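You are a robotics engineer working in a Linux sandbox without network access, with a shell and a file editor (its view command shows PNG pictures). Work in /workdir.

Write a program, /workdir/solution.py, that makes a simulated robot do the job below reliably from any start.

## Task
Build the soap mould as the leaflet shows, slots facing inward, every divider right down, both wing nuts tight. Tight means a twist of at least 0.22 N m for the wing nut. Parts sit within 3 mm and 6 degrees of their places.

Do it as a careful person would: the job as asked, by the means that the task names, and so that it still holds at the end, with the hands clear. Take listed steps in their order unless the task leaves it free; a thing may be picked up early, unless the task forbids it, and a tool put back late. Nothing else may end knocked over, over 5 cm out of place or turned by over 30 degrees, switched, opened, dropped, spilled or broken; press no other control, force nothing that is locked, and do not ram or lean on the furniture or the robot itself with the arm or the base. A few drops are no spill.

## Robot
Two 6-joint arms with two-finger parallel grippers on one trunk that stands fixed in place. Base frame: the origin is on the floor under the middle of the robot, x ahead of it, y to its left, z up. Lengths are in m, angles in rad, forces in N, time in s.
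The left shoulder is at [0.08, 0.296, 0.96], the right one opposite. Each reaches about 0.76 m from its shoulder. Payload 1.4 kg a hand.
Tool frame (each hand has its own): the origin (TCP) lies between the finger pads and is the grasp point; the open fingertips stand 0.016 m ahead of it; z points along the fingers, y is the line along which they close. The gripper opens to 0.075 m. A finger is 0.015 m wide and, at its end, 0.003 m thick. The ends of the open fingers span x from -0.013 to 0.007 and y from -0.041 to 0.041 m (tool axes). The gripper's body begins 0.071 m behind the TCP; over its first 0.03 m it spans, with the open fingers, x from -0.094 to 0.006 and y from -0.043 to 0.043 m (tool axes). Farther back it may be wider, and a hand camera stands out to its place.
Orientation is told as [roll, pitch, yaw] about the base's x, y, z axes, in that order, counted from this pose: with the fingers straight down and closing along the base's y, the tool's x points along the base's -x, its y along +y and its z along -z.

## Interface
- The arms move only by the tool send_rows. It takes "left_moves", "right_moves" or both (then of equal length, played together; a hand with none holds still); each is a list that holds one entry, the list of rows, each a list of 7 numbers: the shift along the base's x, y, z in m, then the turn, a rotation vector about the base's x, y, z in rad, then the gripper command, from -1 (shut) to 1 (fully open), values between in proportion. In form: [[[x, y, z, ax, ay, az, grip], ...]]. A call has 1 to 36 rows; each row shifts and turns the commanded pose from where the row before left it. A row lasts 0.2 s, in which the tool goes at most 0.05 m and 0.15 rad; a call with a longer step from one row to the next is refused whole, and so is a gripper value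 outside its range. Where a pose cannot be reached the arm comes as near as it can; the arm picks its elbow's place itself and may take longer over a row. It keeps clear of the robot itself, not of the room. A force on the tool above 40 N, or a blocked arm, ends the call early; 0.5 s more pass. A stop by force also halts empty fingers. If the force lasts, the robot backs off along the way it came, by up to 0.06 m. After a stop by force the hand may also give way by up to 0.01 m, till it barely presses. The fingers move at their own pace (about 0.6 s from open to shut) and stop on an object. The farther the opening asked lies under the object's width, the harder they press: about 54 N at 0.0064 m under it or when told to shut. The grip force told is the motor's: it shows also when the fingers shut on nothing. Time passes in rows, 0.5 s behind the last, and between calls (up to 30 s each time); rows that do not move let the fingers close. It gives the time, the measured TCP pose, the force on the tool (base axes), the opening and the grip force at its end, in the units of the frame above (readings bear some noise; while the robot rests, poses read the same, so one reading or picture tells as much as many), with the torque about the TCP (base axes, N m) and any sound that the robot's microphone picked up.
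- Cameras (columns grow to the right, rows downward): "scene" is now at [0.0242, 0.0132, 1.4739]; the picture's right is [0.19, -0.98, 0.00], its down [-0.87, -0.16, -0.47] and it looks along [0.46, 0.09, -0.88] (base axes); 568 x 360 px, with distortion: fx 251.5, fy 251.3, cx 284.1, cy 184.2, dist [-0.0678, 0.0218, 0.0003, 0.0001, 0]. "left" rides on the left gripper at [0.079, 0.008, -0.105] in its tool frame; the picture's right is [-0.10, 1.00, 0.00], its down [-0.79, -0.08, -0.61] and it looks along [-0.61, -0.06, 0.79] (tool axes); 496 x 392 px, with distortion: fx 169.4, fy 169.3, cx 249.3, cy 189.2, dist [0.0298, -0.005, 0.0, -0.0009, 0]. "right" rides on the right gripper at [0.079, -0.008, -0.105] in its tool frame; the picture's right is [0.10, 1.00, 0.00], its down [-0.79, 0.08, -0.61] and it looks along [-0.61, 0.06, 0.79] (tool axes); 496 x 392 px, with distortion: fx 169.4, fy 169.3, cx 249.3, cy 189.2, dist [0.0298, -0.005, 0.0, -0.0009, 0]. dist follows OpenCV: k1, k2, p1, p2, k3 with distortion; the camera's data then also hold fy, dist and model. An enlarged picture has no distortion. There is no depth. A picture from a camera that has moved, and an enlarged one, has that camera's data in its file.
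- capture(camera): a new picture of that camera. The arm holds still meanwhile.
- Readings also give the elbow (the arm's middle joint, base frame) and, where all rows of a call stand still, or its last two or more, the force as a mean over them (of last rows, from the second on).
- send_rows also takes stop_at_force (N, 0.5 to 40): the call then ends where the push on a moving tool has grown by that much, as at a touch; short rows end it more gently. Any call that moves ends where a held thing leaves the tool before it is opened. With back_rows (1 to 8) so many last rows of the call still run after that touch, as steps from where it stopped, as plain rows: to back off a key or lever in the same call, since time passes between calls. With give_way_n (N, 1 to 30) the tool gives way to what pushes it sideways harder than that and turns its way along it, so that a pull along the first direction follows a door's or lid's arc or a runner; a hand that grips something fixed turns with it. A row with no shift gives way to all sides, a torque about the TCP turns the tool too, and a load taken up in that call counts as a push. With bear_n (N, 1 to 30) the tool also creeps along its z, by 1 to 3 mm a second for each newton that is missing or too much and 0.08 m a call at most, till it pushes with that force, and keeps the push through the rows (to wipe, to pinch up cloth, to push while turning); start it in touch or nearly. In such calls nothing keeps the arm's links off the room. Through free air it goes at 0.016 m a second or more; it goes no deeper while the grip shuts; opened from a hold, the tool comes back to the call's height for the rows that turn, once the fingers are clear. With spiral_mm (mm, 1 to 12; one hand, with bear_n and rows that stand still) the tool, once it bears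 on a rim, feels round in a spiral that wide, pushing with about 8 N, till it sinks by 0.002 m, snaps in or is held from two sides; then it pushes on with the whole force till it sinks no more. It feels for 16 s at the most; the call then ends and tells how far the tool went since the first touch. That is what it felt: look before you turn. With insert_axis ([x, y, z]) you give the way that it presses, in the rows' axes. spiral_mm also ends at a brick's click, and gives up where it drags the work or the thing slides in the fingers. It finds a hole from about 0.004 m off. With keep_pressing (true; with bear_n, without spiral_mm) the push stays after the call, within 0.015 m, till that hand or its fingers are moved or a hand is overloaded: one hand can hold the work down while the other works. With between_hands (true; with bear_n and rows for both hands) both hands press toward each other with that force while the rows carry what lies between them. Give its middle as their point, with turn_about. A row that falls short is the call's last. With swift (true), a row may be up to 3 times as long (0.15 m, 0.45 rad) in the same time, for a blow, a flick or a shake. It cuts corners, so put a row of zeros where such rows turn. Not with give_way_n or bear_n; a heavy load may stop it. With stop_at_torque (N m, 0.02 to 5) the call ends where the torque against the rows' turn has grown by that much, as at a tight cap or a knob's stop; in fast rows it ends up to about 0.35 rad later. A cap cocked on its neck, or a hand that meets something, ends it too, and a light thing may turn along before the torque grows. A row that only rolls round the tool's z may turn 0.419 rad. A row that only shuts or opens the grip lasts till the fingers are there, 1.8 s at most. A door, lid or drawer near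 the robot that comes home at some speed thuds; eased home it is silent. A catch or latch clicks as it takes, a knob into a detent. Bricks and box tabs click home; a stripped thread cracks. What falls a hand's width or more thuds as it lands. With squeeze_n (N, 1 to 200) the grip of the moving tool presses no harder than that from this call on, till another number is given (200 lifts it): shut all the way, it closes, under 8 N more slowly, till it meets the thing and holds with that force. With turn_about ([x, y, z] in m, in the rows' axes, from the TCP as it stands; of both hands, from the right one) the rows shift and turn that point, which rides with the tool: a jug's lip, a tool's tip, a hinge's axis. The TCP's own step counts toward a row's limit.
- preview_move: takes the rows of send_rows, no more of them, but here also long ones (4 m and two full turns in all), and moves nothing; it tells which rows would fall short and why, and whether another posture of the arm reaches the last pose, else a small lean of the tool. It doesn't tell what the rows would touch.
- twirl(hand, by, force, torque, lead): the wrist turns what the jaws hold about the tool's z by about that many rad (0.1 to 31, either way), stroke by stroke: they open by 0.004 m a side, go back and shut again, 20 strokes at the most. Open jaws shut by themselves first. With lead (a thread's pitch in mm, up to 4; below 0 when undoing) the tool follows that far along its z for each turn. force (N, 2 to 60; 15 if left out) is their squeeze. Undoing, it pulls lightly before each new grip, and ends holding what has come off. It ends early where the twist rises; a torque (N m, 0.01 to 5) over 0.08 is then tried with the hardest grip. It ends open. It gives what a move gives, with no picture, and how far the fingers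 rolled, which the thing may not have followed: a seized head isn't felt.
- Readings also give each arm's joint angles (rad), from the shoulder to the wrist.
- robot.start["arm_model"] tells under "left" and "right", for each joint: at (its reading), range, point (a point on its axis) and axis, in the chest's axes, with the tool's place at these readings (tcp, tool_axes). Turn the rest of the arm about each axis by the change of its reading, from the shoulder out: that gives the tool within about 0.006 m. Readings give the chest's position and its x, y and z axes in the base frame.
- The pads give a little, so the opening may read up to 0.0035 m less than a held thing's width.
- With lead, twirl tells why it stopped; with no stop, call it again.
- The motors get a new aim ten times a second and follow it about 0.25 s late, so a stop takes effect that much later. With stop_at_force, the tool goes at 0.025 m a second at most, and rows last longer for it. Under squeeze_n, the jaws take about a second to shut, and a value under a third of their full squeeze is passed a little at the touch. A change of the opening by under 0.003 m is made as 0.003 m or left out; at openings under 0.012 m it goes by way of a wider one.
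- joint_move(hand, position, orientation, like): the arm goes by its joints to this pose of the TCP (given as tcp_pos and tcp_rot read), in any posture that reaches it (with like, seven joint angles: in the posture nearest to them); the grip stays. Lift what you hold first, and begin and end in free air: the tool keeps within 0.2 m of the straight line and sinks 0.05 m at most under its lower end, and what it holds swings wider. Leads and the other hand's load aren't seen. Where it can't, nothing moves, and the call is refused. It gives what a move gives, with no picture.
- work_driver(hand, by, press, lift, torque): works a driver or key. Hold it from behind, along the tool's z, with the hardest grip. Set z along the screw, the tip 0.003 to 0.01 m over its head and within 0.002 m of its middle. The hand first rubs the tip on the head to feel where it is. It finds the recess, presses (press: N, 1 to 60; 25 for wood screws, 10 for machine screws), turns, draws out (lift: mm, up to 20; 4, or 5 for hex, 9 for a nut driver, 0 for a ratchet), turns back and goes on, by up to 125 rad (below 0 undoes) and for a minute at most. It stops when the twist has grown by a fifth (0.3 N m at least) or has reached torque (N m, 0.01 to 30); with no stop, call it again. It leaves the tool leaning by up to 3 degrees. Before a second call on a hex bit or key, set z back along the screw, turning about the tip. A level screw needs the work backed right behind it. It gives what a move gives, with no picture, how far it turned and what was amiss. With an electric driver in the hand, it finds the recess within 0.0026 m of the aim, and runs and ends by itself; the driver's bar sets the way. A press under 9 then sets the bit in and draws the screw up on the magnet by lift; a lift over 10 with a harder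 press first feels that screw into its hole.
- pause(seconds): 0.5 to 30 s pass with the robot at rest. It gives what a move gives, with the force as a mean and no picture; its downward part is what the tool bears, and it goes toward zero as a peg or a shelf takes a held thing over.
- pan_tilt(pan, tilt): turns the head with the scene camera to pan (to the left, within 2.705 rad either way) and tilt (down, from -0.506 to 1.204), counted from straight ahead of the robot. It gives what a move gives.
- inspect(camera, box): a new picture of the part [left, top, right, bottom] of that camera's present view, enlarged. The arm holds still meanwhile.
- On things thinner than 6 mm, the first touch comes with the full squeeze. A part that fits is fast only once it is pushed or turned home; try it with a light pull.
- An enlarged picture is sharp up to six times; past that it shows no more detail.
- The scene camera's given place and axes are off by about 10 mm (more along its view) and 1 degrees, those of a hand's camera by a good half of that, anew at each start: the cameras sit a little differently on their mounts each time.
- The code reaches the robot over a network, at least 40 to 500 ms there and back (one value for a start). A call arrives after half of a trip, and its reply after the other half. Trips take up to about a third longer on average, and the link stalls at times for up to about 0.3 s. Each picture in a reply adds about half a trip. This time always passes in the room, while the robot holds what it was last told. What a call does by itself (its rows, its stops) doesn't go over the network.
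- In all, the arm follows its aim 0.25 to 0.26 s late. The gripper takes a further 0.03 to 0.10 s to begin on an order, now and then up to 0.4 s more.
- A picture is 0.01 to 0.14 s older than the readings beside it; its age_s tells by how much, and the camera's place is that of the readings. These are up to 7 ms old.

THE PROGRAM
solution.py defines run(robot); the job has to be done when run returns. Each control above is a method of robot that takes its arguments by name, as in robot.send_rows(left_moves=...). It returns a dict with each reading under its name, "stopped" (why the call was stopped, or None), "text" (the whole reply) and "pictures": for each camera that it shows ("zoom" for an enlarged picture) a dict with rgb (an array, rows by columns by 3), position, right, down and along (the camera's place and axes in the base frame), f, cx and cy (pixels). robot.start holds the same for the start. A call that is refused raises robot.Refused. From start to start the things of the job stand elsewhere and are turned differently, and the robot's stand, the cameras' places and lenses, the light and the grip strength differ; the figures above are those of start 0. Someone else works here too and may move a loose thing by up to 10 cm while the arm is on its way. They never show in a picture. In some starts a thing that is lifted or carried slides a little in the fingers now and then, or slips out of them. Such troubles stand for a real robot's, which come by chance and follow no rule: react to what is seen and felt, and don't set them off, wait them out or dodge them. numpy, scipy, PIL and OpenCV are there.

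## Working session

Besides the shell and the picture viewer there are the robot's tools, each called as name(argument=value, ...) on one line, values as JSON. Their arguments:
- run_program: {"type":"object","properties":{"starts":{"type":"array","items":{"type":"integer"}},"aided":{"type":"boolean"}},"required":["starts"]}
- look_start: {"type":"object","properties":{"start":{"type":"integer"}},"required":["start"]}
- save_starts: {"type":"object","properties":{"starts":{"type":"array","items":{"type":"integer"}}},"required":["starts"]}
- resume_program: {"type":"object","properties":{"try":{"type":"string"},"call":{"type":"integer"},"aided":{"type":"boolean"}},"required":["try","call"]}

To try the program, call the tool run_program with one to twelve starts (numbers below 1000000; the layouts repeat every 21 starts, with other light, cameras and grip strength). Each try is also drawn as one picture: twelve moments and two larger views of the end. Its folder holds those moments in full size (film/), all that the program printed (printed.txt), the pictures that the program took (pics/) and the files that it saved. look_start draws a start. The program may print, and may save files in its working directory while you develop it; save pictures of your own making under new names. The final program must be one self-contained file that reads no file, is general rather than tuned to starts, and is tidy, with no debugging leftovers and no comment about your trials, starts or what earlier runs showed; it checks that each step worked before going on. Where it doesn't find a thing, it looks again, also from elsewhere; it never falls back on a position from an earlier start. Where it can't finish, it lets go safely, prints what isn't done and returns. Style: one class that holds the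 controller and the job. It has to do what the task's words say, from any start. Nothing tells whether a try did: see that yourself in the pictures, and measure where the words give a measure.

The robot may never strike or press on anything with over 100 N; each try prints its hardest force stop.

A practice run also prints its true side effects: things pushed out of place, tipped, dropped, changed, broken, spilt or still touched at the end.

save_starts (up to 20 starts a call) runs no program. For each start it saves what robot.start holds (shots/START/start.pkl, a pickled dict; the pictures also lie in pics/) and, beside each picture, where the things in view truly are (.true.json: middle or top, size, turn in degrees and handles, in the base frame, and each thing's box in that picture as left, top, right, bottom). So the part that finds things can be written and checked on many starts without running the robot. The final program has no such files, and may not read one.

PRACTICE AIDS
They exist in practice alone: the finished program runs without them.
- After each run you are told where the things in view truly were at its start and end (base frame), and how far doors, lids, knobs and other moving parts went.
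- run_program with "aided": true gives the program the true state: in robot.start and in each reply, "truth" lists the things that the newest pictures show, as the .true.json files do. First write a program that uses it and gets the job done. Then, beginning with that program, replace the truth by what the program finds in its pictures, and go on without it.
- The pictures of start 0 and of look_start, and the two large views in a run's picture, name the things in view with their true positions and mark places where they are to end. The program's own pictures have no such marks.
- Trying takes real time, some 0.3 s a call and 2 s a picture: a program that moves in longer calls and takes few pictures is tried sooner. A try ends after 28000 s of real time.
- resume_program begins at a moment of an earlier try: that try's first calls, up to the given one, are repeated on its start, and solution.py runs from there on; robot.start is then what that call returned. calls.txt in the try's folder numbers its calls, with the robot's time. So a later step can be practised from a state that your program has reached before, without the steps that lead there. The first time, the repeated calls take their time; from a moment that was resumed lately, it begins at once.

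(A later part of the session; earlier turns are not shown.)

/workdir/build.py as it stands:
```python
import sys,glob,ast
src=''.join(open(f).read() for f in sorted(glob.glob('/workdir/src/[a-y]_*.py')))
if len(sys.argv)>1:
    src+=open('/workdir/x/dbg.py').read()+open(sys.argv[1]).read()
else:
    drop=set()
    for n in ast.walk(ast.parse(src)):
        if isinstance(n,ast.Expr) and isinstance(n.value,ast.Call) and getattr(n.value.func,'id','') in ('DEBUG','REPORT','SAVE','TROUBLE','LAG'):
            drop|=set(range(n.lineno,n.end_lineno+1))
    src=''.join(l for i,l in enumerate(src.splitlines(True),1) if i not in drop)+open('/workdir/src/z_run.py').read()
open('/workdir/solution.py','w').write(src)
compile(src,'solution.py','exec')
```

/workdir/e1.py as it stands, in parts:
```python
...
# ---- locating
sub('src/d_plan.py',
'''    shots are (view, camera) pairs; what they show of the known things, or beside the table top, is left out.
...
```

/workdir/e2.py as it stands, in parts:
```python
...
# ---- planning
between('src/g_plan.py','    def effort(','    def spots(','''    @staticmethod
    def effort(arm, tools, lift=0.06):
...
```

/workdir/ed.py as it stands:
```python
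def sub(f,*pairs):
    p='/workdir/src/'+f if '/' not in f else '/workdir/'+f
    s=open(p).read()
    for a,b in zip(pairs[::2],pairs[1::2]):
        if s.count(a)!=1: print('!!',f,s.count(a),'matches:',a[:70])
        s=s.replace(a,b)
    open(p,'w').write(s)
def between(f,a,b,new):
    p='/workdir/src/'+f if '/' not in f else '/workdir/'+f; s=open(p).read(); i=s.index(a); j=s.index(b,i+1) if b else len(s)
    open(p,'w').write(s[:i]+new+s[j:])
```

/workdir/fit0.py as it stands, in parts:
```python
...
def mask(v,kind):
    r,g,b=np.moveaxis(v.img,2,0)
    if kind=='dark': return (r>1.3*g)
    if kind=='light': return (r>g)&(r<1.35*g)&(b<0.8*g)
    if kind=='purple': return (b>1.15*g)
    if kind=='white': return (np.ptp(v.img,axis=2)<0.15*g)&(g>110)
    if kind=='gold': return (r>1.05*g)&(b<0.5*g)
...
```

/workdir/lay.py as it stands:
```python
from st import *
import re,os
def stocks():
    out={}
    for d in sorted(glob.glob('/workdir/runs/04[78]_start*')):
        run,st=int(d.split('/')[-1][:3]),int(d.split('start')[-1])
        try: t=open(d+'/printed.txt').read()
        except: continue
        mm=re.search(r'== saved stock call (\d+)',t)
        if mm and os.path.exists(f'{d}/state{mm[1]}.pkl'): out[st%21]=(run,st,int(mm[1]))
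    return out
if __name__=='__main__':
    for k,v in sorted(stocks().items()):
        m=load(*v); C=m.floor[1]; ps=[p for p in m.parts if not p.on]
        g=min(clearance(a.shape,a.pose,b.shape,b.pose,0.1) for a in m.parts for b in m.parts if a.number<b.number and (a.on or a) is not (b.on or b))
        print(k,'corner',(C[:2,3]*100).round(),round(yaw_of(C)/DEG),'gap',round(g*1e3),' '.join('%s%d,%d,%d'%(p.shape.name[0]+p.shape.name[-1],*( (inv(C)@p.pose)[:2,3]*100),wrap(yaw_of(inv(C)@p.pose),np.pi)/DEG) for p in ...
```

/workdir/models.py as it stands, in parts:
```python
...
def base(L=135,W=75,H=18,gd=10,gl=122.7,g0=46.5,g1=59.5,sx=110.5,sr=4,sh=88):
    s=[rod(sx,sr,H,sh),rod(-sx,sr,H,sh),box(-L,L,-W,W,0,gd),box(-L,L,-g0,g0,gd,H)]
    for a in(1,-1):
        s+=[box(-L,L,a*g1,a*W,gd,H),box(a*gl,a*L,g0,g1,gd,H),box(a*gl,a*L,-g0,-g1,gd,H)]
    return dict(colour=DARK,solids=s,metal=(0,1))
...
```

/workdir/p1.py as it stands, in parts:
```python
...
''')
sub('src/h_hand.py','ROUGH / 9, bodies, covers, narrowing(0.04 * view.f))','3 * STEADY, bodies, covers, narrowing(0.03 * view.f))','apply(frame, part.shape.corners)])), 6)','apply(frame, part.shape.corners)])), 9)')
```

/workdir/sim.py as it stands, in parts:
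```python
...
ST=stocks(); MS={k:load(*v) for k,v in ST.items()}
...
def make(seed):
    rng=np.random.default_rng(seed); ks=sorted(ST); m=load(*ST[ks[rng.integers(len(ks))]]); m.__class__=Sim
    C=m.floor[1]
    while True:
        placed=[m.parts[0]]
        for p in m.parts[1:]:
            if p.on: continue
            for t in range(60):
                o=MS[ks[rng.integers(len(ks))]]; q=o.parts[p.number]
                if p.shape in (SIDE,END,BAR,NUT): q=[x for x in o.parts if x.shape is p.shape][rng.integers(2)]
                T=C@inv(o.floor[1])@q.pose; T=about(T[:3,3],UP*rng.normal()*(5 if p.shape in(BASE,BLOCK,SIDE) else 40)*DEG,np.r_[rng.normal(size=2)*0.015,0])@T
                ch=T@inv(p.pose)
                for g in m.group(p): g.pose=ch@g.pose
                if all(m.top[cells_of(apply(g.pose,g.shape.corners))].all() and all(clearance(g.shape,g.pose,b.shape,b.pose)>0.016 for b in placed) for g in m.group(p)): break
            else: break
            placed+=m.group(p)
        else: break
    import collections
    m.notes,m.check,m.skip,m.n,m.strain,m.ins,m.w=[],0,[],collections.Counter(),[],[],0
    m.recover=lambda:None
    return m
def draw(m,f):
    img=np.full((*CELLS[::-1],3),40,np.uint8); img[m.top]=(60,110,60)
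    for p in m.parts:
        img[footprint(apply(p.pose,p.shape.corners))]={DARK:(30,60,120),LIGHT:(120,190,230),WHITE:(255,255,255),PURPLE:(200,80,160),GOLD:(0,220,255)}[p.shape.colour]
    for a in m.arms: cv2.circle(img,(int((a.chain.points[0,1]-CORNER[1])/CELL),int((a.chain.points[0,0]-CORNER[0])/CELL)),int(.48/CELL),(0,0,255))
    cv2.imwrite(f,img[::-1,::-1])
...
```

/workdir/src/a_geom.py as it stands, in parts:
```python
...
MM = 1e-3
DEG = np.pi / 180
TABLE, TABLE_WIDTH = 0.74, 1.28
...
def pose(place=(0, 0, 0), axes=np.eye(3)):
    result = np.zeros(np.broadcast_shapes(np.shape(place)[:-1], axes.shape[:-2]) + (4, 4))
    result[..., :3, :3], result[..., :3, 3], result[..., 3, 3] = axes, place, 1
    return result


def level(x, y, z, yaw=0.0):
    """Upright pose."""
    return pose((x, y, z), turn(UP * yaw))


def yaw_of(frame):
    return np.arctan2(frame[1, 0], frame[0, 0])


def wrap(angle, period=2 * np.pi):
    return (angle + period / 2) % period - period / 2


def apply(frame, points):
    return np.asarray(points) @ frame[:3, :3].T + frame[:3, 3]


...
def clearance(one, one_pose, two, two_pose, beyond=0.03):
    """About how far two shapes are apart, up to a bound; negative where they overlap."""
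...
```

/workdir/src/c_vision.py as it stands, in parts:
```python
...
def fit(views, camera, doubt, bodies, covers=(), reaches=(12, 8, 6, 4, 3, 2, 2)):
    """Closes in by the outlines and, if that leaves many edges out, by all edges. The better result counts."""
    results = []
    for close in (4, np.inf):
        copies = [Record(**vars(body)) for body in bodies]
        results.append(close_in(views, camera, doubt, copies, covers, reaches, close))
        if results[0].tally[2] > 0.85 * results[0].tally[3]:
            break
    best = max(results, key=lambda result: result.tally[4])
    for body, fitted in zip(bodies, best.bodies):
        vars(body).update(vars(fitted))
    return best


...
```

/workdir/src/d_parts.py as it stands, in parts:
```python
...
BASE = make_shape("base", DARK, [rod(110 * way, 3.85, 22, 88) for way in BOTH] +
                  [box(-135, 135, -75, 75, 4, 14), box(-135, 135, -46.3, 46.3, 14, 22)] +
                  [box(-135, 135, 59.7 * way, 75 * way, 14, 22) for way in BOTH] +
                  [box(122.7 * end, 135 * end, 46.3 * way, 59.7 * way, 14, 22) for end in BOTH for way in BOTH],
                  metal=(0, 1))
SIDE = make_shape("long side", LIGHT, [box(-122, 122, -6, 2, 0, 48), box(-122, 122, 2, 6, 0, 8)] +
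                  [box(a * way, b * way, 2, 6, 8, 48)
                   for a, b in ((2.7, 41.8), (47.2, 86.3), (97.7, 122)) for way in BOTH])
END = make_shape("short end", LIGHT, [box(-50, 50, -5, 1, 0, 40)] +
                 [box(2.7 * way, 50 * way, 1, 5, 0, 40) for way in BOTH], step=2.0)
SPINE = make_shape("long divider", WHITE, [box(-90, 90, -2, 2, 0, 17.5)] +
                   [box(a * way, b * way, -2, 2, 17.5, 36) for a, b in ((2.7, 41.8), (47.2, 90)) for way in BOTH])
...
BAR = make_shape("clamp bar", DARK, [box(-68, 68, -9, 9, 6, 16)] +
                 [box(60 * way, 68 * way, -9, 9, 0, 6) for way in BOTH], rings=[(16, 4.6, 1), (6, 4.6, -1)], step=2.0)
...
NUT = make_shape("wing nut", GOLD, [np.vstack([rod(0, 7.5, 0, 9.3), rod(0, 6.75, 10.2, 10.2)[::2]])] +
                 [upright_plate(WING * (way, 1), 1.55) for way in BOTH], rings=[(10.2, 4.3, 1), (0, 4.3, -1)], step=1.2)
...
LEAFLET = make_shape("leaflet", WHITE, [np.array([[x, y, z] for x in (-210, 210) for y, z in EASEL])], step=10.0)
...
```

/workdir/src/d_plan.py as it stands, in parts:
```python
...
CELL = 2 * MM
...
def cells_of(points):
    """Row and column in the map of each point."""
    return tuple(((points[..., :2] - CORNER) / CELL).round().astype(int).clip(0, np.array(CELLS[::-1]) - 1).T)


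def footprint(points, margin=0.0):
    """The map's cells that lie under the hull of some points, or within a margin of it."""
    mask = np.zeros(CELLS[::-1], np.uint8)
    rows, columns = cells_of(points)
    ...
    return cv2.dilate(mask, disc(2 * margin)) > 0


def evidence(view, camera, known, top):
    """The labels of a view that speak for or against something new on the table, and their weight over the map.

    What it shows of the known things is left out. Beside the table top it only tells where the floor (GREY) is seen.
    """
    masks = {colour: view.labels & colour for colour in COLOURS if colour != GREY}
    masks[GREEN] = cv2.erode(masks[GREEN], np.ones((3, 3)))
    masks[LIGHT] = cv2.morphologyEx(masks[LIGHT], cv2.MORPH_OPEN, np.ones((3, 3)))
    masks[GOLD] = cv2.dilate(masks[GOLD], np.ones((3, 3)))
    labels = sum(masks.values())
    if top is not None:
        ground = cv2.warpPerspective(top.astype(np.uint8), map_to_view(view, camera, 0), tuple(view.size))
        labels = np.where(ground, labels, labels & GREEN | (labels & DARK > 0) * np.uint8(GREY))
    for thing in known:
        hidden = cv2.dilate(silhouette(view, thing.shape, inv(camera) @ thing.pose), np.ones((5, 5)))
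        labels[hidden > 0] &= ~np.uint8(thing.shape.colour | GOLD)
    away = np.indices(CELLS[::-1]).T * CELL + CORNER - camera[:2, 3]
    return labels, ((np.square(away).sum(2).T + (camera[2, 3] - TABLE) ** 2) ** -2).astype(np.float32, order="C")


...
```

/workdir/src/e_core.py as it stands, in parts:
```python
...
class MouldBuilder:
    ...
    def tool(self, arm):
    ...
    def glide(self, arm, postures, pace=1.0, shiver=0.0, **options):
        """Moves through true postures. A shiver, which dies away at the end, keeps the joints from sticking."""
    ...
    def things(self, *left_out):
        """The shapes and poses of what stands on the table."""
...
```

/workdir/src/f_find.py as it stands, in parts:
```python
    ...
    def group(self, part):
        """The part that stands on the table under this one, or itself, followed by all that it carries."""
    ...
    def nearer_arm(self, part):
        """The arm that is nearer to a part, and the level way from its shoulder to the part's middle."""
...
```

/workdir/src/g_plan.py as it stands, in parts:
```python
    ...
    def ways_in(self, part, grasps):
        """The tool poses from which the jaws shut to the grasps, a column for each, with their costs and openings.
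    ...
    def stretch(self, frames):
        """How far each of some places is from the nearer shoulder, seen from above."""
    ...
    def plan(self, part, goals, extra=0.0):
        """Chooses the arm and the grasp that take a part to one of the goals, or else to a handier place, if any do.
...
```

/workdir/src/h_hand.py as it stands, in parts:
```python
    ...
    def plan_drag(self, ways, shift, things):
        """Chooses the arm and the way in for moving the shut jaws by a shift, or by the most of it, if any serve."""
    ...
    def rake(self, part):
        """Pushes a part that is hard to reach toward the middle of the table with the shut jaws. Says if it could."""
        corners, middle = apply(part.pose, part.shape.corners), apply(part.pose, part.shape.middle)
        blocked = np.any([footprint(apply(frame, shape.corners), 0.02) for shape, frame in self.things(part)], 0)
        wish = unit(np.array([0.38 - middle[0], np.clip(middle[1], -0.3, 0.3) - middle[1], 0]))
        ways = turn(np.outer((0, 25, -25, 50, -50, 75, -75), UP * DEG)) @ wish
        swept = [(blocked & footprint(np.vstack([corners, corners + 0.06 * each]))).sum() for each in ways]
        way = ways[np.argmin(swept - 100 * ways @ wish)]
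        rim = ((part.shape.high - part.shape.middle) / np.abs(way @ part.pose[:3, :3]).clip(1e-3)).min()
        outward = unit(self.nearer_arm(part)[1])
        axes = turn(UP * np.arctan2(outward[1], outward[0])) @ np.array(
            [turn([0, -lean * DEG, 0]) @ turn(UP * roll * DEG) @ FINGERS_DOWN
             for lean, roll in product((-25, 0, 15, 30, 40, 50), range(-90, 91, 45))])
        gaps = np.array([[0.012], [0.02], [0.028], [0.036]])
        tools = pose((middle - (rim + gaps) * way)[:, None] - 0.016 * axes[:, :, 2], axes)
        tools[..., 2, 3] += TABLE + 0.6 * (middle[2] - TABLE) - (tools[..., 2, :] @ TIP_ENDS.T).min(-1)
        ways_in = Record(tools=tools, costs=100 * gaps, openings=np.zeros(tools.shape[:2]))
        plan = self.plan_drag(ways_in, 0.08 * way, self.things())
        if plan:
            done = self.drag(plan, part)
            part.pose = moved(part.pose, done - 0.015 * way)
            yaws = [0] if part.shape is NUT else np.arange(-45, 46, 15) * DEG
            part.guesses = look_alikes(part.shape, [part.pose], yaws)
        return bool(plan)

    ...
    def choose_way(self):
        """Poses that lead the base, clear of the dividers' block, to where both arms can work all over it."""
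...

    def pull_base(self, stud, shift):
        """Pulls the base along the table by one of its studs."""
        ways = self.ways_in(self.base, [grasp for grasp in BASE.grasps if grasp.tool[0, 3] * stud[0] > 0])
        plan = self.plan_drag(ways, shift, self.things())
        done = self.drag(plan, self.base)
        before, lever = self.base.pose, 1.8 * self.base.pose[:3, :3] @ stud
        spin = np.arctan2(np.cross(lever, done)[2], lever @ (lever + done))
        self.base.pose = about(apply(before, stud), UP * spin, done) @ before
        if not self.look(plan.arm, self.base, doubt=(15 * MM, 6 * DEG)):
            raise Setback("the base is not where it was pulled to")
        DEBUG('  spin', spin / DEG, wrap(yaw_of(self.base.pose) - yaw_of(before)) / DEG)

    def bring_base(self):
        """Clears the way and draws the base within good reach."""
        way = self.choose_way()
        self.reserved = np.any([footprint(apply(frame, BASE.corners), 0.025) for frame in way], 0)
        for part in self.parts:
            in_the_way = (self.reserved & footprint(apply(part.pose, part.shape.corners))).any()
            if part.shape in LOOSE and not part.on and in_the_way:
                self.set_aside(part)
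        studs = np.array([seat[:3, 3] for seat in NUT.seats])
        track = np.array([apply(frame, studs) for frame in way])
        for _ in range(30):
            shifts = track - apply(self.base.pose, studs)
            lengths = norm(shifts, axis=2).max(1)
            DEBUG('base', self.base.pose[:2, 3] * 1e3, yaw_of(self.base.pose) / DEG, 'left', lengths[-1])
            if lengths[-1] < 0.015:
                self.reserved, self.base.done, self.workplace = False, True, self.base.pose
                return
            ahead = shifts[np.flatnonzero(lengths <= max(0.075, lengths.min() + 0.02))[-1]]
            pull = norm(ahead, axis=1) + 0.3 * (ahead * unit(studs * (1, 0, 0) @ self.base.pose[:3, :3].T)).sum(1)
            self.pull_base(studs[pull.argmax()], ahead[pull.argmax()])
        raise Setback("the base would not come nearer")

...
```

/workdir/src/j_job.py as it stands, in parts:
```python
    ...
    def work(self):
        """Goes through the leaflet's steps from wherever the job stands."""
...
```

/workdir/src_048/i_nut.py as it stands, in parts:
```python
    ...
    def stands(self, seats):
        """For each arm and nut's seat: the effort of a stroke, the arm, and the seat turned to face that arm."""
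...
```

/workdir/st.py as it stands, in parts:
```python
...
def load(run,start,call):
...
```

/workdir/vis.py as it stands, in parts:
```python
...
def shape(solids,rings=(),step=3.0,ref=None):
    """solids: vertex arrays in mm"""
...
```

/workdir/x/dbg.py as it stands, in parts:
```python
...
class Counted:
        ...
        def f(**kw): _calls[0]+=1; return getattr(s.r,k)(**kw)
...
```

```bash
cd /workdir && pkill -f sim.py; cat > t_f.py <<'E'
from sim import *
mx=[]
for k,m in sorted(MS.items()):
    ps=[p for p in m.parts if p.shape in (SIDE,END,BAR,NUT,SPINE)]
    r=m.stretch(np.array([p.pose for p in ps])); o=np.argsort(-r)[:2]
    print(k,[(ps[i].shape.name,round(float(r[i]),3)) for i in o],'studs',m.stretch(m.base.pose@np.array(NUT.seats)),'leaf',round(min(clearance(p.shape,p.pose,LEAFLET,m.parts[0].pose,0.2) for p in m.parts[1:]),3))
for seed in map(int,sys.argv[1:]):
    m=make(seed); cur=[None]; f=m.fetch
    def fetch(part,*a): cur[0]=part; return f(part,*a)
    m.fetch=fetch
    try: m.work(); print(seed,'ok')
    except Setback as e:
        p=cur[0] or m.base; arm,way=m.nearer_arm(p)
        print(seed,e,p.pose[:2,3],'r %.3f'%norm(way),'yaw-radial',round(wrap(yaw_of(p.pose)-np.arctan2(way[1],way[0]),np.pi)/DEG),'near',sorted((round(clearance(p.shape,p.pose,*t,0.1)*1e3),t[0].name) for t in m.things(p))[:2])
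    draw(m,f'v/s{seed}.png')
ims=[cv2.resize(cv2.imread(f'v/s{s}.png'),None,fx=.55,fy=.55,interpolation=cv2.INTER_AREA) for s in sys.argv[1:]]
for im,s in zip(ims,sys.argv[1:]): cv2.putText(im,s,(5,20),0,.7,(0,255,255),2)
ims+=[0*ims[0]]*(-len(ims)%3)
cv2.imwrite('v/m.png',np.vstack([np.hstack(ims[i:i+3]) for i in range(0,len(ims),3)]))
E
OMP_NUM_THREADS=1 python3 t_f.py 15 25 28 31 41 44 84 88 90 103 106 109 110
```

```text
0 [('long side', 0.639), ('short end', 0.57)] studs [0.45 0.53] leaf 0.044
1 [('short end', 0.46), ('clamp bar', 0.451)] studs [0.57 0.41] leaf 0.037
2 [('short end', 0.487), ('long divider', 0.472)] studs [0.41 0.53] leaf 0.037
3 [('short end', 0.561), ('long divider', 0.529)] studs [0.49 0.59] leaf 0.045
4 [('clamp bar', 0.664), ('long divider', 0.531)] studs [0.51 0.57] leaf 0.059
5 [('short end', 0.584), ('clamp bar', 0.524)] studs [0.51 0.44] leaf 0.071
6 [('long divider', 0.529), ('clamp bar', 0.525)] studs [0.53 0.63] leaf 0.075
7 [('clamp bar', 0.54), ('long divider', 0.512)] studs [0.55 0.47] leaf 0.053
8 [('short end', 0.622), ('clamp bar', 0.591)] studs [0.41 0.49] leaf 0.045
9 [('short end', 0.658), ('short end', 0.594)] studs [0.49 0.54] leaf 0.056
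10 [('short end', 0.671), ('clamp bar', 0.636)] studs [0.51 0.41] leaf 0.029
11 [('clamp bar', 0.647), ('long divider', 0.507)] studs [0.59 0.66] leaf 0.084
12 [('short end', 0.604), ('short end', 0.49)] studs [0.42 0.49] leaf 0.073
13 [('short end', 0.68), ('clamp bar', 0.653)] studs [0.58 0.38] leaf 0.048
14 [('short end', 0.647), ('clamp bar', 0.616)] studs [0.47 0.56] leaf 0.045
15 [('short end', 0.518), ('long divider', 0.463)] studs [0.59 0.46] leaf 0.027
16 [('short end', 0.67), ('short end', 0.647)] studs [0.57 0.6 ] leaf 0.044
17 [('clamp bar', 0.656), ('long divider', 0.555)] studs [0.55 0.48] leaf 0.031
18 [('long side', 0.468), ('clamp bar', 0.376)] studs [0.39 0.48] leaf 0.047
19 [('clamp bar', 0.643), ('short end', 0.533)] studs [0.48 0.5 ] leaf 0.042
15 the base is out of reach [0.31 0.04] r 0.362 yaw-radial 77 near [(75, 'wing nut'), (90, 'clamp bar')]
25 no grasp takes the short end to its place [0.78 0.19] r 0.733 yaw-radial -47 near [(17, 'clamp bar'), (23, 'leaflet')]
28 no grasp takes the clamp bar to its place [0.77 0.51] r 0.736 yaw-radial 88 near [(100, 'base'), (100, 'clamp bar')]
31 no grasp takes the clamp bar to its place [0.77 0.25] r 0.716 yaw-radial 68 near [(46, 'leaflet'), (100, 'base')]
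41 no grasp takes the clamp bar to its place [0.81 0.5 ] r 0.772 yaw-radial 29 near [(100, 'base'), (100, 'clamp bar')]
44 no grasp takes the clamp bar to its place [0.78 0.48] r 0.739 yaw-radial 43 near [(100, 'base'), (100, 'clamp bar')]
84 no grasp takes the clamp bar to its place [0.78 0.49] r 0.746 yaw-radial 40 near [(100, 'base'), (100, 'clamp bar')]
88 no grasp takes the short end to its place [0.79 0.22] r 0.736 yaw-radial -67 near [(16, 'clamp bar'), (40, 'leaflet')]
90 no grasp takes the clamp bar to its place [0.74 0.5 ] r 0.709 yaw-radial -42 near [(100, 'base'), (100, 'clamp bar')]
103 no grasp takes the short end to its place [0.77 0.15] r 0.726 yaw-radial -62 near [(18, 'base'), (31, 'leaflet')]
106 no grasp takes the clamp bar to its place [0.79 0.28] r 0.730 yaw-radial -50 near [(79, 'leaflet'), (100, 'base')]
109 no grasp takes the clamp bar to its place [0.72 0.44] r 0.670 yaw-radial 43 near [(100, 'base'), (100, 'clamp bar')]
110 no grasp takes the short end to its place [0.76 0.13] r 0.724 yaw-radial -72 near [(19, 'base'), (52, 'leaflet')]
```

View /workdir/v/m.png

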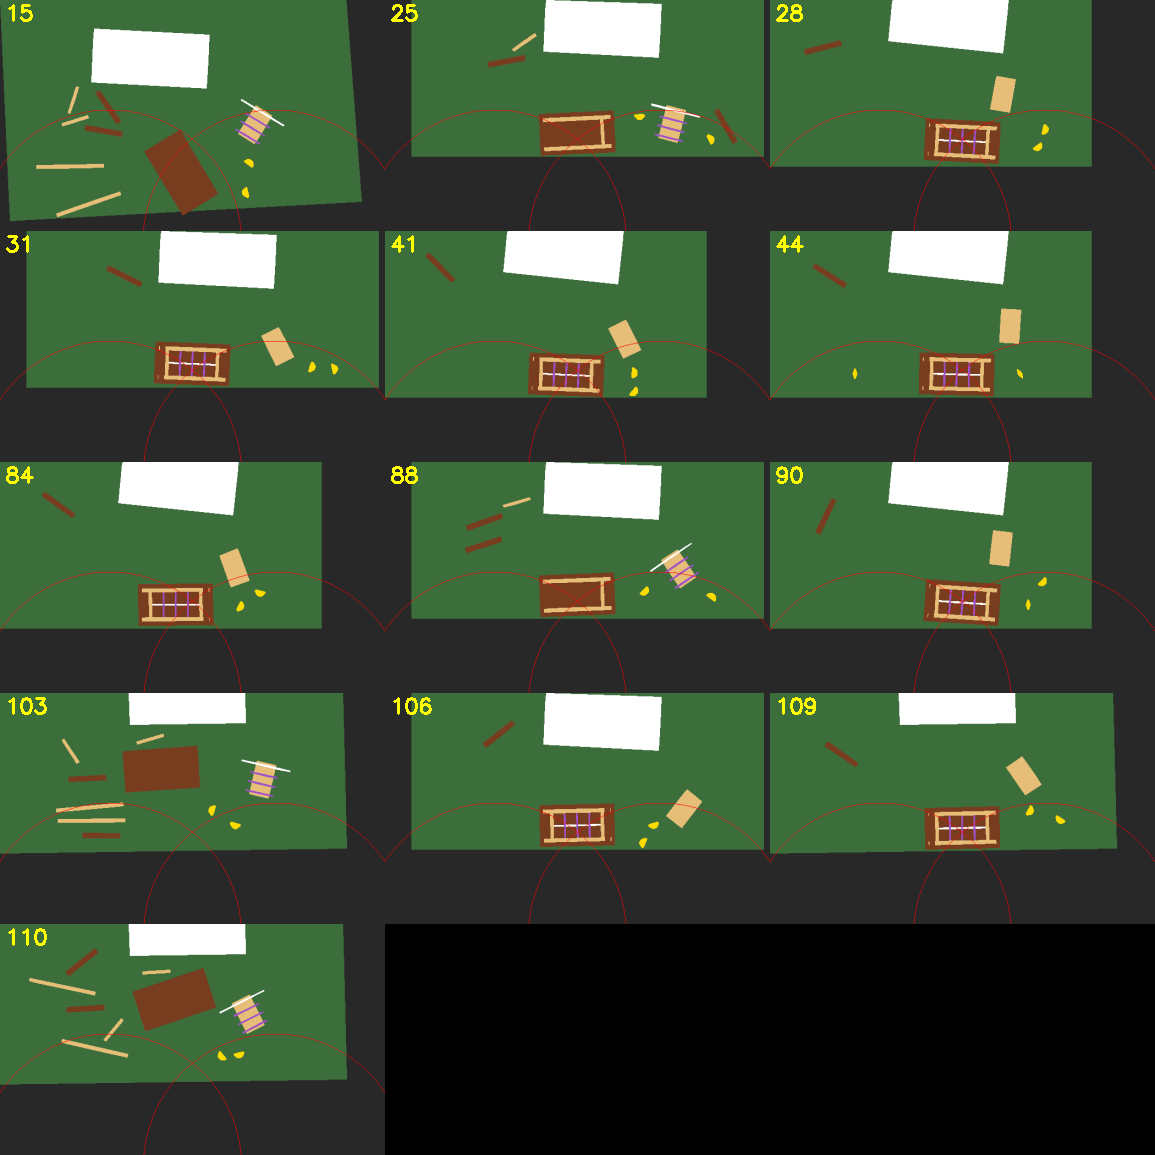

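```bash
cd /workdir && cat > t_cov.py <<'E'
from sim import *
import collections
names=sys.argv[1:] or ['END','BAR','SIDE','NUT']
for nm in names:
    sh=getattr(S,nm); print(nm,' '.join('%5d'%y for y in range(0,180,15)))
    for r in (0.56,0.60,0.63,0.65,0.67,0.69,0.71,0.73):
        row=[]
        for yaw in range(0,180,15):
            m=load(*ST[0]); m.__class__=Sim; m.notes,m.check,m.skip,m.n,m.strain,m.ins,m.w=[],0,[],collections.Counter(),[],[],0
            m.base.pose=level(.38,0,TABLE,np.pi/2); p=[q for q in m.parts if q.shape is sh][0]; m.parts=[m.base,p]
            a=10*DEG; p.pose=level(*(m.arms[0].chain.points[0,:2]+r*np.array([np.cos(a),np.sin(a)])),TABLE,a+yaw*DEG*(2 if sh is NUT else 1))@sh.rests[0]
            class Stop(Exception): pass
            def pick(plan,part): m.st=plan.strain; raise Stop
            m.pick=pick
            m.travel=lambda arm,q,alone=True: m.glide(arm,q)
            try: (m.set_aside if sh is NUT else m.fit_in)(p)
            except Stop: row.append('%5s'%('r'*sum(m.n.values())+'%d'%m.st))
            except Setback: row.append('%5s'%('r'*sum(m.n.values())+'-'))
        print('%.2f'%r,*row,flush=True)
E
export OMP_NUM_THREADS=1; (python3 t_cov.py END SIDE > cov_a.txt 2>&1 &); python3 t_cov.py BAR NUT; sleep 20; cat cov_a.txt
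```

```text
BAR     0    15    30    45    60    75    90   105   120   135   150   165
0.56     0     0     0     0     0     4    r0     4     0     0     0     0
0.60     0     0     0     1     4    r1    r4    r0     4     1     0     0
0.63     0     1     1     1    r1    r4   rr0    r4    r1     1     1     1
0.65     1     1     2    r1    r2   rr0   rr3    r4    r1    r0     2     1
0.67     2     2     2     5     -   rr3   rr4   rr1    r4    r1     2     2
0.69     2     2     3     8     -     -     -     -     -     8     3     2
0.71     2     3     6     -     -     -     -     -     -     -     6     3
0.73     -     -     -     -     -     -     -     -     -     -     -     -
NUT     0    15    30    45    60    75    90   105   120   135   150   165
0.56    r1     1     0     0     0     1    r1     1     1     1     1     1
0.60   rr1     2     0     0     0     2   rr1     1     1     1     1     1
0.63   rr1    r1     1     1     1    r1   rr1    r1     1     1     1    r1
0.65   rr2    r2    r0     2    r0    r1   rr2    r2     3     1     3    r1
0.67  rrr1   rr0    r1    r0    r1   rr1  rrr1    r2    r1     3    r1   rr1
0.69     -     -    r1    r1    r1   rr1     -   rr1     -     -     -   rr1
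0.71     -     -     -     -     -     -     -     -     -     -     -     -
0.73     -     -     -     -     -     -     -     -     -     -     -     -
END     0    15    30    45    60    75    90   105   120   135   150   165
0.56     1     1     1     1     1     4     4     4     1     1     1     1
0.60     0     0     0     1     5     5     5     6     3     1     0     0
0.63     1     1     1     1     6     6     7     7     4     1     1     1
0.65     1     1     1     8     8     7     7     8     5     4     1     1
0.67     1     1     1     9     8     7     8     8     6     5     3     1
0.69     1     1     5     9     8     9    10     8     7     6     5     1
0.71     2     5     6     7     8    10    11    10     8     7     6     7
0.73     9     8     7     9    10    14     -    14    11     9     8     9
SIDE     0    15    30    45    60    75    90   105   120   135   150   165
0.56     0     0     0     0     0     4     4     4     0     0     0     0
0.60     0     0     0     0     2     5     5     5     2     0     0     0
0.63     0     0     1     1     4     6     6     6     4     1     1     0
0.65     0     1     1     1     6     7     7     7     6     1     1     1
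0.67     1     1     1     5     6     7     8     7     6     5     1     1
0.69     1     1     1     6     7     8    10     8     7     6     1     1
0.71     1     1     3     6     8     9    11     9     8     6     3     1
0.73     1     2     5     7     9    11     -    11     9     7     5     2
```

```bash
cd /workdir && python3 - <<'E'
from ed import *
sub('h_hand.py','product((-25, 0, 15, 30, 40, 50), range','product((-25, 0, 15, 30, 40, 50, 57), range',
'''    def pull_base(self, stud, shift):
        """Pulls the base along the table by one of its studs."""
        ways = self.ways_in(self.base, [grasp for grasp in BASE.grasps if grasp.tool[0, 3] * stud[0] > 0])
        plan = self.plan_drag(ways, shift, self.things())
''','''    def pull_base(self, studs, shifts):
        """Pulls the base along the table by the first of its studs that can be given its shift."""
        for stud, shift in zip(studs, shifts):
            ways = self.ways_in(self.base, [grasp for grasp in BASE.grasps if grasp.tool[0, 3] * stud[0] > 0])
            if plan := self.plan_drag(ways, shift, self.things()):
                break
''','''            self.pull_base(studs[pull.argmax()], ahead[pull.argmax()])
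''','''            self.pull_base(studs[np.argsort(-pull)], ahead[np.argsort(-pull)])
''')
sub('./sim.py','''                if p.shape in (SIDE,END,BAR,NUT): q=''','''                if p.shape is BASE and seed>=1000 and seed<2000: o=MS[13]; q=o.base
                if p.shape in (SIDE,END,BAR,NUT): q=''',
'''                if all(m.top''','''                if m.stretch(np.array([g.pose for g in m.group(p)])).max()<0.683 and all(m.top''')
E
python3 build.py x/e9.py; export OMP_NUM_THREADS=1; (timeout 500 python3 sim.py 1000 1017 > sim_a.txt 2>&1 &); python3 t_cov.py BAR; python3 sim.py 15 15;  timeout 330 python3 sim.py 1018 1030 > sim_b.txt 2>&1; cat sim_a.txt sim_b.txt | sed 's/np.float64//' | cut -c1-200
```

```text
BAR     0    15    30    45    60    75    90   105   120   135   150   165
0.56     0     0     0     0     0     4    r0     4     0     0     0     0
0.60     0     0     0     1     4    r1    r4    r0     4     1     0     0
0.63     0     1     1     1    r1    r4   rr0    r4    r1     1     1     1
0.65     1     1     2    r1    r2   rr0   rr3    r4    r1    r0     2     1
0.67     2     2     2     5     -   rr3   rr4   rr1    r4    r1     2     2
0.69     2     2     3     8     -     -     -     -     -     8     3     2
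0.71     2     3     6     -     -     -     -     -     -     -     6     3
0.73     -     -     -     -     -     -     -     -     -     -     -     -
15 ok 31s {'drag base': 7, 'pick': 15} strain (np.float64(6.5), 'long side') ins (1.1, 'clamp bar') block 0
1000 ok 24s {'pick': 16, 'drag base': 7} strain ((4.3), 'short end') ins (0.8, 'long side') block 0
1001 ok 35s {'pick': 17, 'drag base': 6} strain ((3.4), 'short end') ins (1.0, 'short end') block 0
1002 ok 31s {'pick': 18, 'drag base': 6} strain ((3.5), 'short end') ins (0.8, 'short end') block 0
1003 ok 35s {'pick': 21, 'drag base': 6, 'drag wing n': 1} strain ((1.2), 'short end') ins (0.8, 'clamp bar') block 0
1004 ok 25s {'drag base': 6, 'pick': 17} strain ((1.4), 'long side') ins (0.9, 'clamp bar') block 0
1005 ok 25s {'pick': 16, 'drag base': 6} strain ((4.7), 'clamp bar') ins (1.1, 'clamp bar') block 0
1006 ok 21s {'pick': 19, 'drag base': 7, 'drag clamp ': 3} strain ((5.4), 'clamp bar') ins (1.0, 'short end') block 0
1007 ok 31s {'pick': 17, 'drag base': 7} strain ((1.3), 'long side') ins (1.0, 'long side') block 0
1008 ok 30s {'pick': 18, 'drag base': 7} strain ((4.8), 'long divider') ins (0.7, 'short end') block 0
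1009 ok 27s {'pick': 17, 'drag base': 6} strain ((6.1), 'short end') ins (0.9, 'long divider') block 0
1010 FAIL the cross divider is out of reach @fit_in>fetch>move_block>drag>drag 10s {'drag base': 7, 'pick': 6, 'drag cross ': 1} strain ((7.6), 'short end') ins (1.0, 'short end') block 0
1011 ok 30s {'pick': 17, 'drag base': 7} strain ((1.3), 'short end') ins (1.3, 'clamp bar') block 0
1012 ok 26s {'pick': 17, 'drag base': 6} strain ((2.0), 'cross divider') ins (2.2, 'short end') block 0
1013 ok 26s {'pick': 16, 'drag base': 6} strain ((3.6), 'wing nut') ins (1.3, 'clamp bar') block 0
1014 ok 23s {'pick': 20, 'drag base': 7, 'drag cross ': 2} strain ((7.9), 'long divider') ins (1.2, 'cross divider') block 0
1018 ok 31s {'pick': 19, 'drag base': 6} strain ((5.9), 'clamp bar') ins (1.1, 'short end') block 0
1019 ok 20s {'pick': 15, 'drag base': 6, 'drag cross ': 2} strain ((8.7), 'short end') ins (1.7, 'short end') block 0
1020 ok 29s {'drag base': 6, 'pick': 17} strain ((2.2), 'wing nut') ins (1.5, 'short end') block 0
1021 ok 25s {'drag base': 6, 'pick': 17} strain ((1.2), 'wing nut') ins (0.7, 'cross divider') block 0
1022 ok 31s {'pick': 19, 'drag base': 7} strain ((3.6), 'clamp bar') ins (1.1, 'clamp bar') block 0
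1023 ok 35s {'pick': 17, 'drag base': 6} strain ((1.3), 'short end') ins (1.2, 'clamp bar') block 0
1024 ok 24s {'pick': 20, 'drag base': 7, 'drag cross ': 2} strain ((9.5), 'long divider') ins (0.8, 'short end') block 0
1025 ok 22s {'pick': 16, 'drag base': 6} strain ((4.7), 'short end') ins (1.9, 'short end') block 0
1026 ok 31s {'pick': 18, 'drag base': 7} strain ((7.4), 'short end') ins (0.9, 'clamp bar') block 0
1027 ok 26s {'pick': 17, 'drag base': 6} strain ((1.2), 'wing nut') ins (1.1, 'cross divider') block 0
1028 ok 20s {'pick': 17, 'drag base': 6, 'drag cross ': 4, 'drag clamp ': 1} strain ((11.2), 'long divider') ins (0.9, 'cross divider') block 0
1029 ok 19s {'drag base': 6, 'pick': 17} strain ((10.0), 'long divider') ins (1.8, 'clamp bar') block 0
```

```bash
cd /workdir && pkill -f sim.py; python3 - <<'E'
from ed import *
sub('h_hand.py','product((-25, 0, 15, 30, 40, 50, 57), range','product((-25, 0, 15, 30, 40, 50), range',
'''        gaps = np.array([[0.012], [0.02], [0.028], [0.036]])
        tools = pose((middle - (rim + gaps) * way)[:, None] - 0.016 * axes[:, :, 2], axes)
''','''        gaps, along = np.array(list(product((0.012, 0.02, 0.028, 0.036), (0, 0.7, -0.7)))).T[..., None]
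        tips = middle - (rim + gaps) * way + along * part.shape.high[0] * part.pose[:3, 0]
        tools = pose(tips[:, None] - 0.016 * axes[:, :, 2], axes)
''','costs=100 * gaps,','costs=100 * gaps + 20 * np.abs(along),')
E
python3 build.py x/e9.py; export OMP_NUM_THREADS=1; python3 t_cov.py BAR & python3 sim.py 1010 1010 -v | tail -12 | cut -c1-200; wait; python3 -c "
import cv2,numpy as np
cv2.imwrite('v/m.png',np.hstack([cv2.imread('v/sim0.png'),cv2.imread('v/sim1.png')]))"
```

```text
BAR     0    15    30    45    60    75    90   105   120   135   150   165
0.56     0     0     0     0     0     4    r0     4     0     0     0     0
0.60     0     0     0     1     4    r1    r4    r0     4     1     0     0
  approach miss [-0.  0. -0.  0.  0.  0.] [ 2.2 -0.2  0.7]
  width 0.009000000000000001 0.01
  watch [162 159 160 130 130 130 129 129 120 103 100 102 107 105 100] [ 0.42 -0.38  0.95]
plan long divider [6.83 6.83 5.84] right slop [3. 0. 9.] tip [26.53 -0.   36.38] tilt [20, 20] to [416.96   0.04 762.  ] -92
  approach miss [-0. -0. -0.  0. -0. -0.] [1.6 0.4 0.1]
  width 0.003 0.004
  watch [226 207 207 207 165 165 165 145 133 133 133 127 127 127  95] [0.15 0.12 0.95]
plan cross divider [9.86 9.86 5.1 ] right slop [0. 0. 0.] tip [ 1.  0. 56.] tilt [0, 0] to [415.74 -44.44 762.  ] -2
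  approach miss [-0. -0.  0.  0.  0.  0.] [1.6 0.4 0.1]
  width 0.003 0.004
  watch [172 172 172 168 168 168 154 133 140 140 131 136 136 136 125] [0.41 0.25 0.96]
1010 FAIL the cross divider is out of reach @fit_in>fetch>move_block>drag>drag 10s {'drag base': 7, 'pick': 6, 'drag cross ': 1} strain (np.float64(7.6), 'short end') ins (1.0, 'short end') block 0
0.63     0     1     1     1    r1    r4   rr0    r4    r1     1     1     1
0.65     1     1     2    r1    r2   rr0   rr3    r4    r1    r0     2     1
0.67     2     2     2    r1    r4   rr3   rr4   rr1    r4    r1     2     2
0.69     2     2     3    r2     -     -     -     -   rr0    r2     3     2
0.71     2     3     6     -     -     -     -     -     -     -    r1     3
0.73     -     -     -     -     -     -     -     -     -     -     -     -
```

View /workdir/v/m.png

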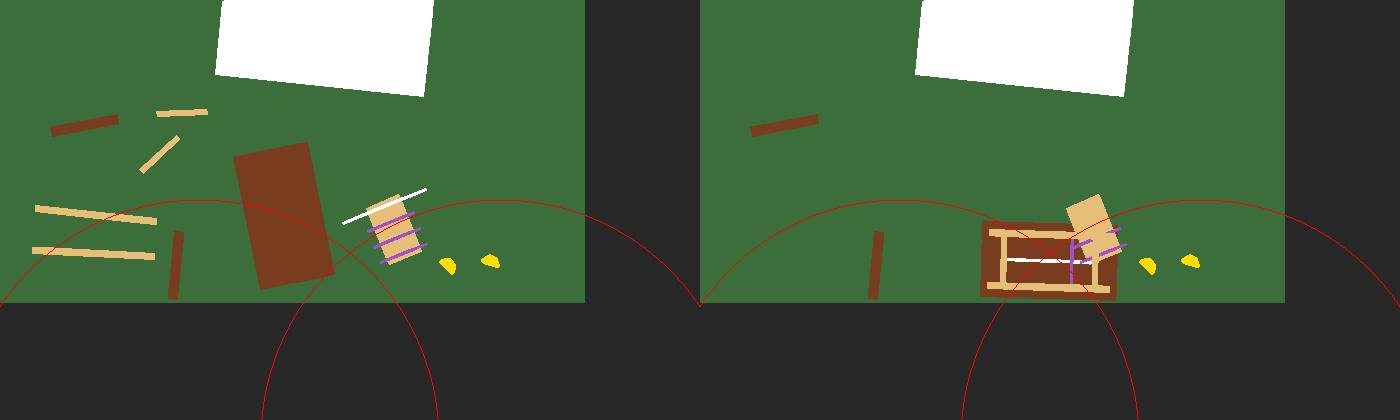

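```bash
cd /workdir && grep -n "def choose_way" -A32 src/h_hand.py && cat > t_w.py <<'E'
from sim import *
m=MS[0]; keep=m.base.pose
for r in (0.42,0.44,0.45,0.46,0.465,0.47,0.48):
    m.base.pose=level(0.06+r,0.3-0.11,TABLE,np.pi/2); print(r,round(min(s[0] for s in m.stands(NUT.seats[:1])),2),end='; ')
m.base.pose=keep; print()
def show(k,m):
    way=m.choose_way(); g=[min(clearance(BASE,T,p.shape,p.pose,0.06) for p in m.group(m.block)) for T in way]
    return k,(way[-1][:2,3]*100).round(),'stretch %.3f'%m.stretch(way[-1]@np.array(NUT.seats)).max(),'gaps',round(g[0]*1e3),round(min(g)*1e3),round(g[-1]*1e3)
for k,m in sorted(MS.items()): print(*show(k,m))
for k in [1010]+list(range(0,120)):
    o=show(k,make(k))
    if o[-2]<12 or float(o[2][8:])>0.458: print(*o)
E
OMP_NUM_THREADS=1 timeout 560 python3 t_w.py
```

```text
224:    def choose_way(self):
225-        """Poses that lead the base, clear of the dividers' block, to where both arms can work all over it."""
226-        start, rack = self.base.pose, self.group(self.block)
227-        blocked = np.any([footprint(apply(part.pose, part.shape.corners)) for part in rack], 0)
228-        space = cv2.distanceTransform((~blocked).astype(np.uint8), cv2.DIST_L2, 5) * CELL
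229-        yaw = yaw_of(start) + wrap(np.pi / 2 - yaw_of(start), np.pi)
230-        rim, ways = BASE.at[BASE.at[:, 2] < 5 * MM], []
231-        loose = [apply(part.pose, part.shape.corners) for part in self.parts if part.shape in LOOSE and not part.on]
232-        for x, y in product(np.arange(0.35, 0.5, 0.01), np.arange(-0.06, 0.13, 0.02)):
233-            end = np.array([x, y, yaw])
234-            if not self.top[cells_of(apply(level(x, y, TABLE, yaw), 1.08 * rim))].all():
235-                continue
236-            first, studs = np.r_[start[:2, 3], yaw_of(start)], level(x, y, TABLE, yaw) @ np.array(NUT.seats)
237-            remote = 2 * x + abs(y) + 30 * max(0, self.stretch(studs).max() - 0.44)
238-            for bend, via in enumerate(((first + end) / 2, (x, first[1], yaw), (first[0], y, yaw))):
239-                stages = np.r_[np.linspace(first, via, 12), np.linspace(via, end, 12)]
240-                way = [level(a, b, TABLE, c) for a, b, c in stages]
241-                gaps = np.array([space[cells_of(apply(frame, rim))].min() for frame in way])
242-                tight = (min(0.04, gaps[0]) - gaps.min()).clip(0) + (0.04 - gaps[-1]).clip(0)
243-                swept = np.concatenate([apply(frame, 1.25 * rim[::8]) for frame in way])
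244-                inside = hull_planes(np.vstack([swept - UP, swept + UP]))[None]
245-                in_the_way = sum(depth_in(inside, corners).max() > 0 for corners in loose)
246-                ways.append((remote + 0.02 * bool(bend) + 8 * tight + 0.04 * in_the_way, way))
247-        if not ways:
248-            raise Setback("there is no room to work on the base")
249-        return min(ways, key=lambda entry: entry[0])[1]
250-
251-    def pull_base(self, studs, shifts):
252-        """Pulls the base along the table by the first of its studs that can be given its shift."""
253-        for stud, shift in zip(studs, shifts):
254-            ways = self.ways_in(self.base, [grasp for grasp in BASE.grasps if grasp.tool[0, 3] * stud[0] > 0])
255-            if plan := self.plan_drag(ways, shift, self.things()):
256-                break
0.42 0.39; 0.44 0.5; 0.45 0.6; 0.46 0.83; 0.465 1.09; 0.47 2.22; 0.48 inf; 
0 [35.  2.] stretch 0.358 gaps 59 31 60
1 [35. -4.] stretch 0.370 gaps 60 60 60
2 [35.  0.] stretch 0.347 gaps 47 32 32
3 [36.  0.] stretch 0.355 gaps 60 42 60
4 [35.  8.] stretch 0.396 gaps 60 43 60
5 [35. -6.] stretch 0.383 gaps 60 60 60
6 [41.  2.] stretch 0.408 gaps 60 34 47
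7 [35. -2.] stretch 0.358 gaps 25 24 60
8 [35.  0.] stretch 0.347 gaps 60 38 60
9 [39.  2.] stretch 0.391 gaps 38 38 43
10 [46.  0.] stretch 0.443 gaps 56 56 60
11 [45.  0.] stretch 0.434 gaps 60 -4 -4
12 [37.  0.] stretch 0.364 gaps 60 46 46
13 [42.  6.] stretch 0.438 gaps 60 22 23
14 [37.  4.] stretch 0.386 gaps 47 40 40
15 [35.  0.] stretch 0.347 gaps 60 60 60
16 [46.  2.] stretch 0.452 gaps 40 23 23
17 [36. -2.] stretch 0.366 gaps 60 60 60
18 [35.  0.] stretch 0.347 gaps 60 51 51
19 [36.  0.] stretch 0.355 gaps 60 60 60
1010 [42.  0.] stretch 0.407 gaps 32 -5 -5
```

```bash
cd /workdir && grep -E "^base|Setback|located divider|located cross|dragged" runs/047_start32/printed.txt | cut -c1-150; python3 - <<'E'
from ed import *
sub('h_hand.py','''        blocked = np.any([footprint(apply(part.pose, part.shape.corners)) for part in rack], 0)
        space = cv2.distanceTransform((~blocked).astype(np.uint8), cv2.DIST_L2, 5) * CELL
''','''        space = space_round(np.any([footprint(apply(part.pose, part.shape.corners)) for part in rack], 0))
''','np.arange(-0.06, 0.13, 0.02)','np.arange(-0.06, 0.19, 0.02)',
'''            if not self.top[cells_of(apply(level(x, y, TABLE, yaw), 1.08 * rim))].all():
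                continue
            first, studs = np.r_[start[:2, 3], yaw_of(start)], level(x, y, TABLE, yaw) @ np.array(NUT.seats)
            remote = 2 * x + abs(y) + 30 * max(0, self.stretch(studs).max() - 0.44)
''','''            remote = 2 * x + abs(y) + 30 * max(0, self.stretch(place @ np.array(NUT.seats)).max() - 0.44)
            if remote > least or not self.top[cells_of(apply(place, 1.08 * rim))].all():
                continue
''','''            end = np.array([x, y, yaw])
''','''            first, end, place = np.r_[start[:2, 3], yaw_of(start)], np.array([x, y, yaw]), level(x, y, TABLE, yaw)
''','''        rim, ways = BASE.at[BASE.at[:, 2] < 5 * MM], []
''','''        rim, best, least = BASE.at[BASE.at[:, 2] < 5 * MM], None, np.inf
''','''(0.04 - gaps[-1]).clip(0)
''','''(0.04 - gaps[-1]).clip(0)
                tight += 4 * (min(0.012, gaps[0]) - gaps.min()).clip(0)
''','''                ways.append((remote + 0.02 * bool(bend) + 8 * tight + 0.04 * in_the_way, way))
        if not ways:
''','''                cost = remote + 0.02 * bool(bend) + 8 * tight + 0.04 * in_the_way
                if cost < least:
                    best, least = way, cost
        if not best:
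''','''        return min(ways, key=lambda entry: entry[0])[1]
''','''        return best
''','''            if lengths[-1] < 0.015:
''','''            if lengths[-1] < (0.015 if self.stretch(self.base.pose @ np.array(NUT.seats)).max() < 0.46 else 0.007):
''')
sub('g_plan.py','''        space = cv2.distanceTransform((~blocked).astype(np.uint8), cv2.DIST_L2, 5) * CELL
''','''        space = space_round(blocked)
''')
sub('d_plan.py','''def evidence(''','''def space_round(blocked):
    """How far each cell of a map is from the blocked ones; negative among them."""
    outside, inside = (cv2.distanceTransform(mask.astype(np.uint8), cv2.DIST_L2, 5) for mask in (~blocked, blocked))
    return (outside - inside) * CELL


def evidence(''')
E
python3 build.py x/e9.py; sed -i 's/range(0,120)/range(0,60)/' t_w.py; time OMP_NUM_THREADS=1 timeout 400 python3 -u t_w.py
```

```text
located divider block [0.47] [ 514.22 -226.45  740.  ] -65
base [650.47  76.55] 95.64069121445571 left 0.22490549930758483
  dragged base right [-67.22 -24.64   0.  ] [-73.91 -25.79  -0.  ] [5.9 2.6 0.4]
base [608.52  53.15] 79.8405435523372 left 0.18520891700907768
  dragged base left [-65.86  -6.38   0.  ] [-67.64   8.14  -0.  ] [5.9 2.7 0.2]
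base [570.03  60.93] 94.74048638179947 left 0.14293642422411126
  dragged base right [-61.89 -36.89   0.  ] [-67.91 -31.54  -0.  ] [5.4 3.7 0.5]
base [528.82  34.12] 80.74115485048874 left 0.10190087958346584
  dragged base left [-70.65 -22.26   0.  ] [-71.21 -11.73  -0.  ] [ 9.5 -1.7  0.2]
base [481.36  26.06] 92.26717864516762 left 0.044259968668684674
  dragged base right [-35.71 -26.14   0.  ] [-26.68 -17.75   0.  ] [4.3 3.9 0.6]
base [468.84  13.9 ] 86.53899249635589 left 0.028930701387727246
  dragged base left [-25.48 -13.7    0.  ] [-26.43  -4.67  -0.  ] [ 5.6  0.  -0.2]
base [452.67  13.34] 91.07603278503589 left 0.01417550211459899
Setback: the clamp bar slipped out of the jaws.
located divider block [0.58] [ 506. -232.  740.] -65
  dragged clamp bar left [-79.05 -12.3    0.  ] [-80.23 -10.86   0.  ] [ 2.9 -0.2  0.3]
Setback: the wing nut slipped out of the jaws.
located divider block [0.59] [ 506. -232.  740.] 115
Setback: the wing nut would not go in.
Setback: the wing nut did not stay as it was set down.
located divider block [0.59] [ 508. -232.  740.] -61
0.42 0.39; 0.44 0.5; 0.45 0.6; 0.46 0.83; 0.465 1.09; 0.47 2.22; 0.48 inf; 
0 [35.  2.] stretch 0.358 gaps 59 31 60
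1 [35. -4.] stretch 0.370 gaps 60 60 60
2 [35.  0.] stretch 0.347 gaps 47 32 32
3 [36.  0.] stretch 0.355 gaps 60 42 60
4 [35.  8.] stretch 0.396 gaps 60 43 60
5 [35. -6.] stretch 0.383 gaps 60 60 60
6 [41.  2.] stretch 0.408 gaps 60 34 47
7 [35. -2.] stretch 0.358 gaps 25 24 60
8 [35.  0.] stretch 0.347 gaps 60 38 60
9 [39.  2.] stretch 0.391 gaps 38 38 43
10 [46.  0.] stretch 0.443 gaps 56 56 60
11 [45. 18.] stretch 0.453 gaps 60 59 60
12 [37.  0.] stretch 0.364 gaps 60 46 46
13 [42. 16.] stretch 0.438 gaps 60 60 60
14 [37.  4.] stretch 0.386 gaps 47 40 40
15 [35.  0.] stretch 0.347 gaps 60 60 60
16 [46.  2.] stretch 0.452 gaps 40 23 23
17 [36. -2.] stretch 0.366 gaps 60 60 60
18 [35.  0.] stretch 0.347 gaps 60 51 51
19 [36.  0.] stretch 0.355 gaps 60 60 60
real	0m13.650s
user	0m13.582s
sys	0m0.052s
```

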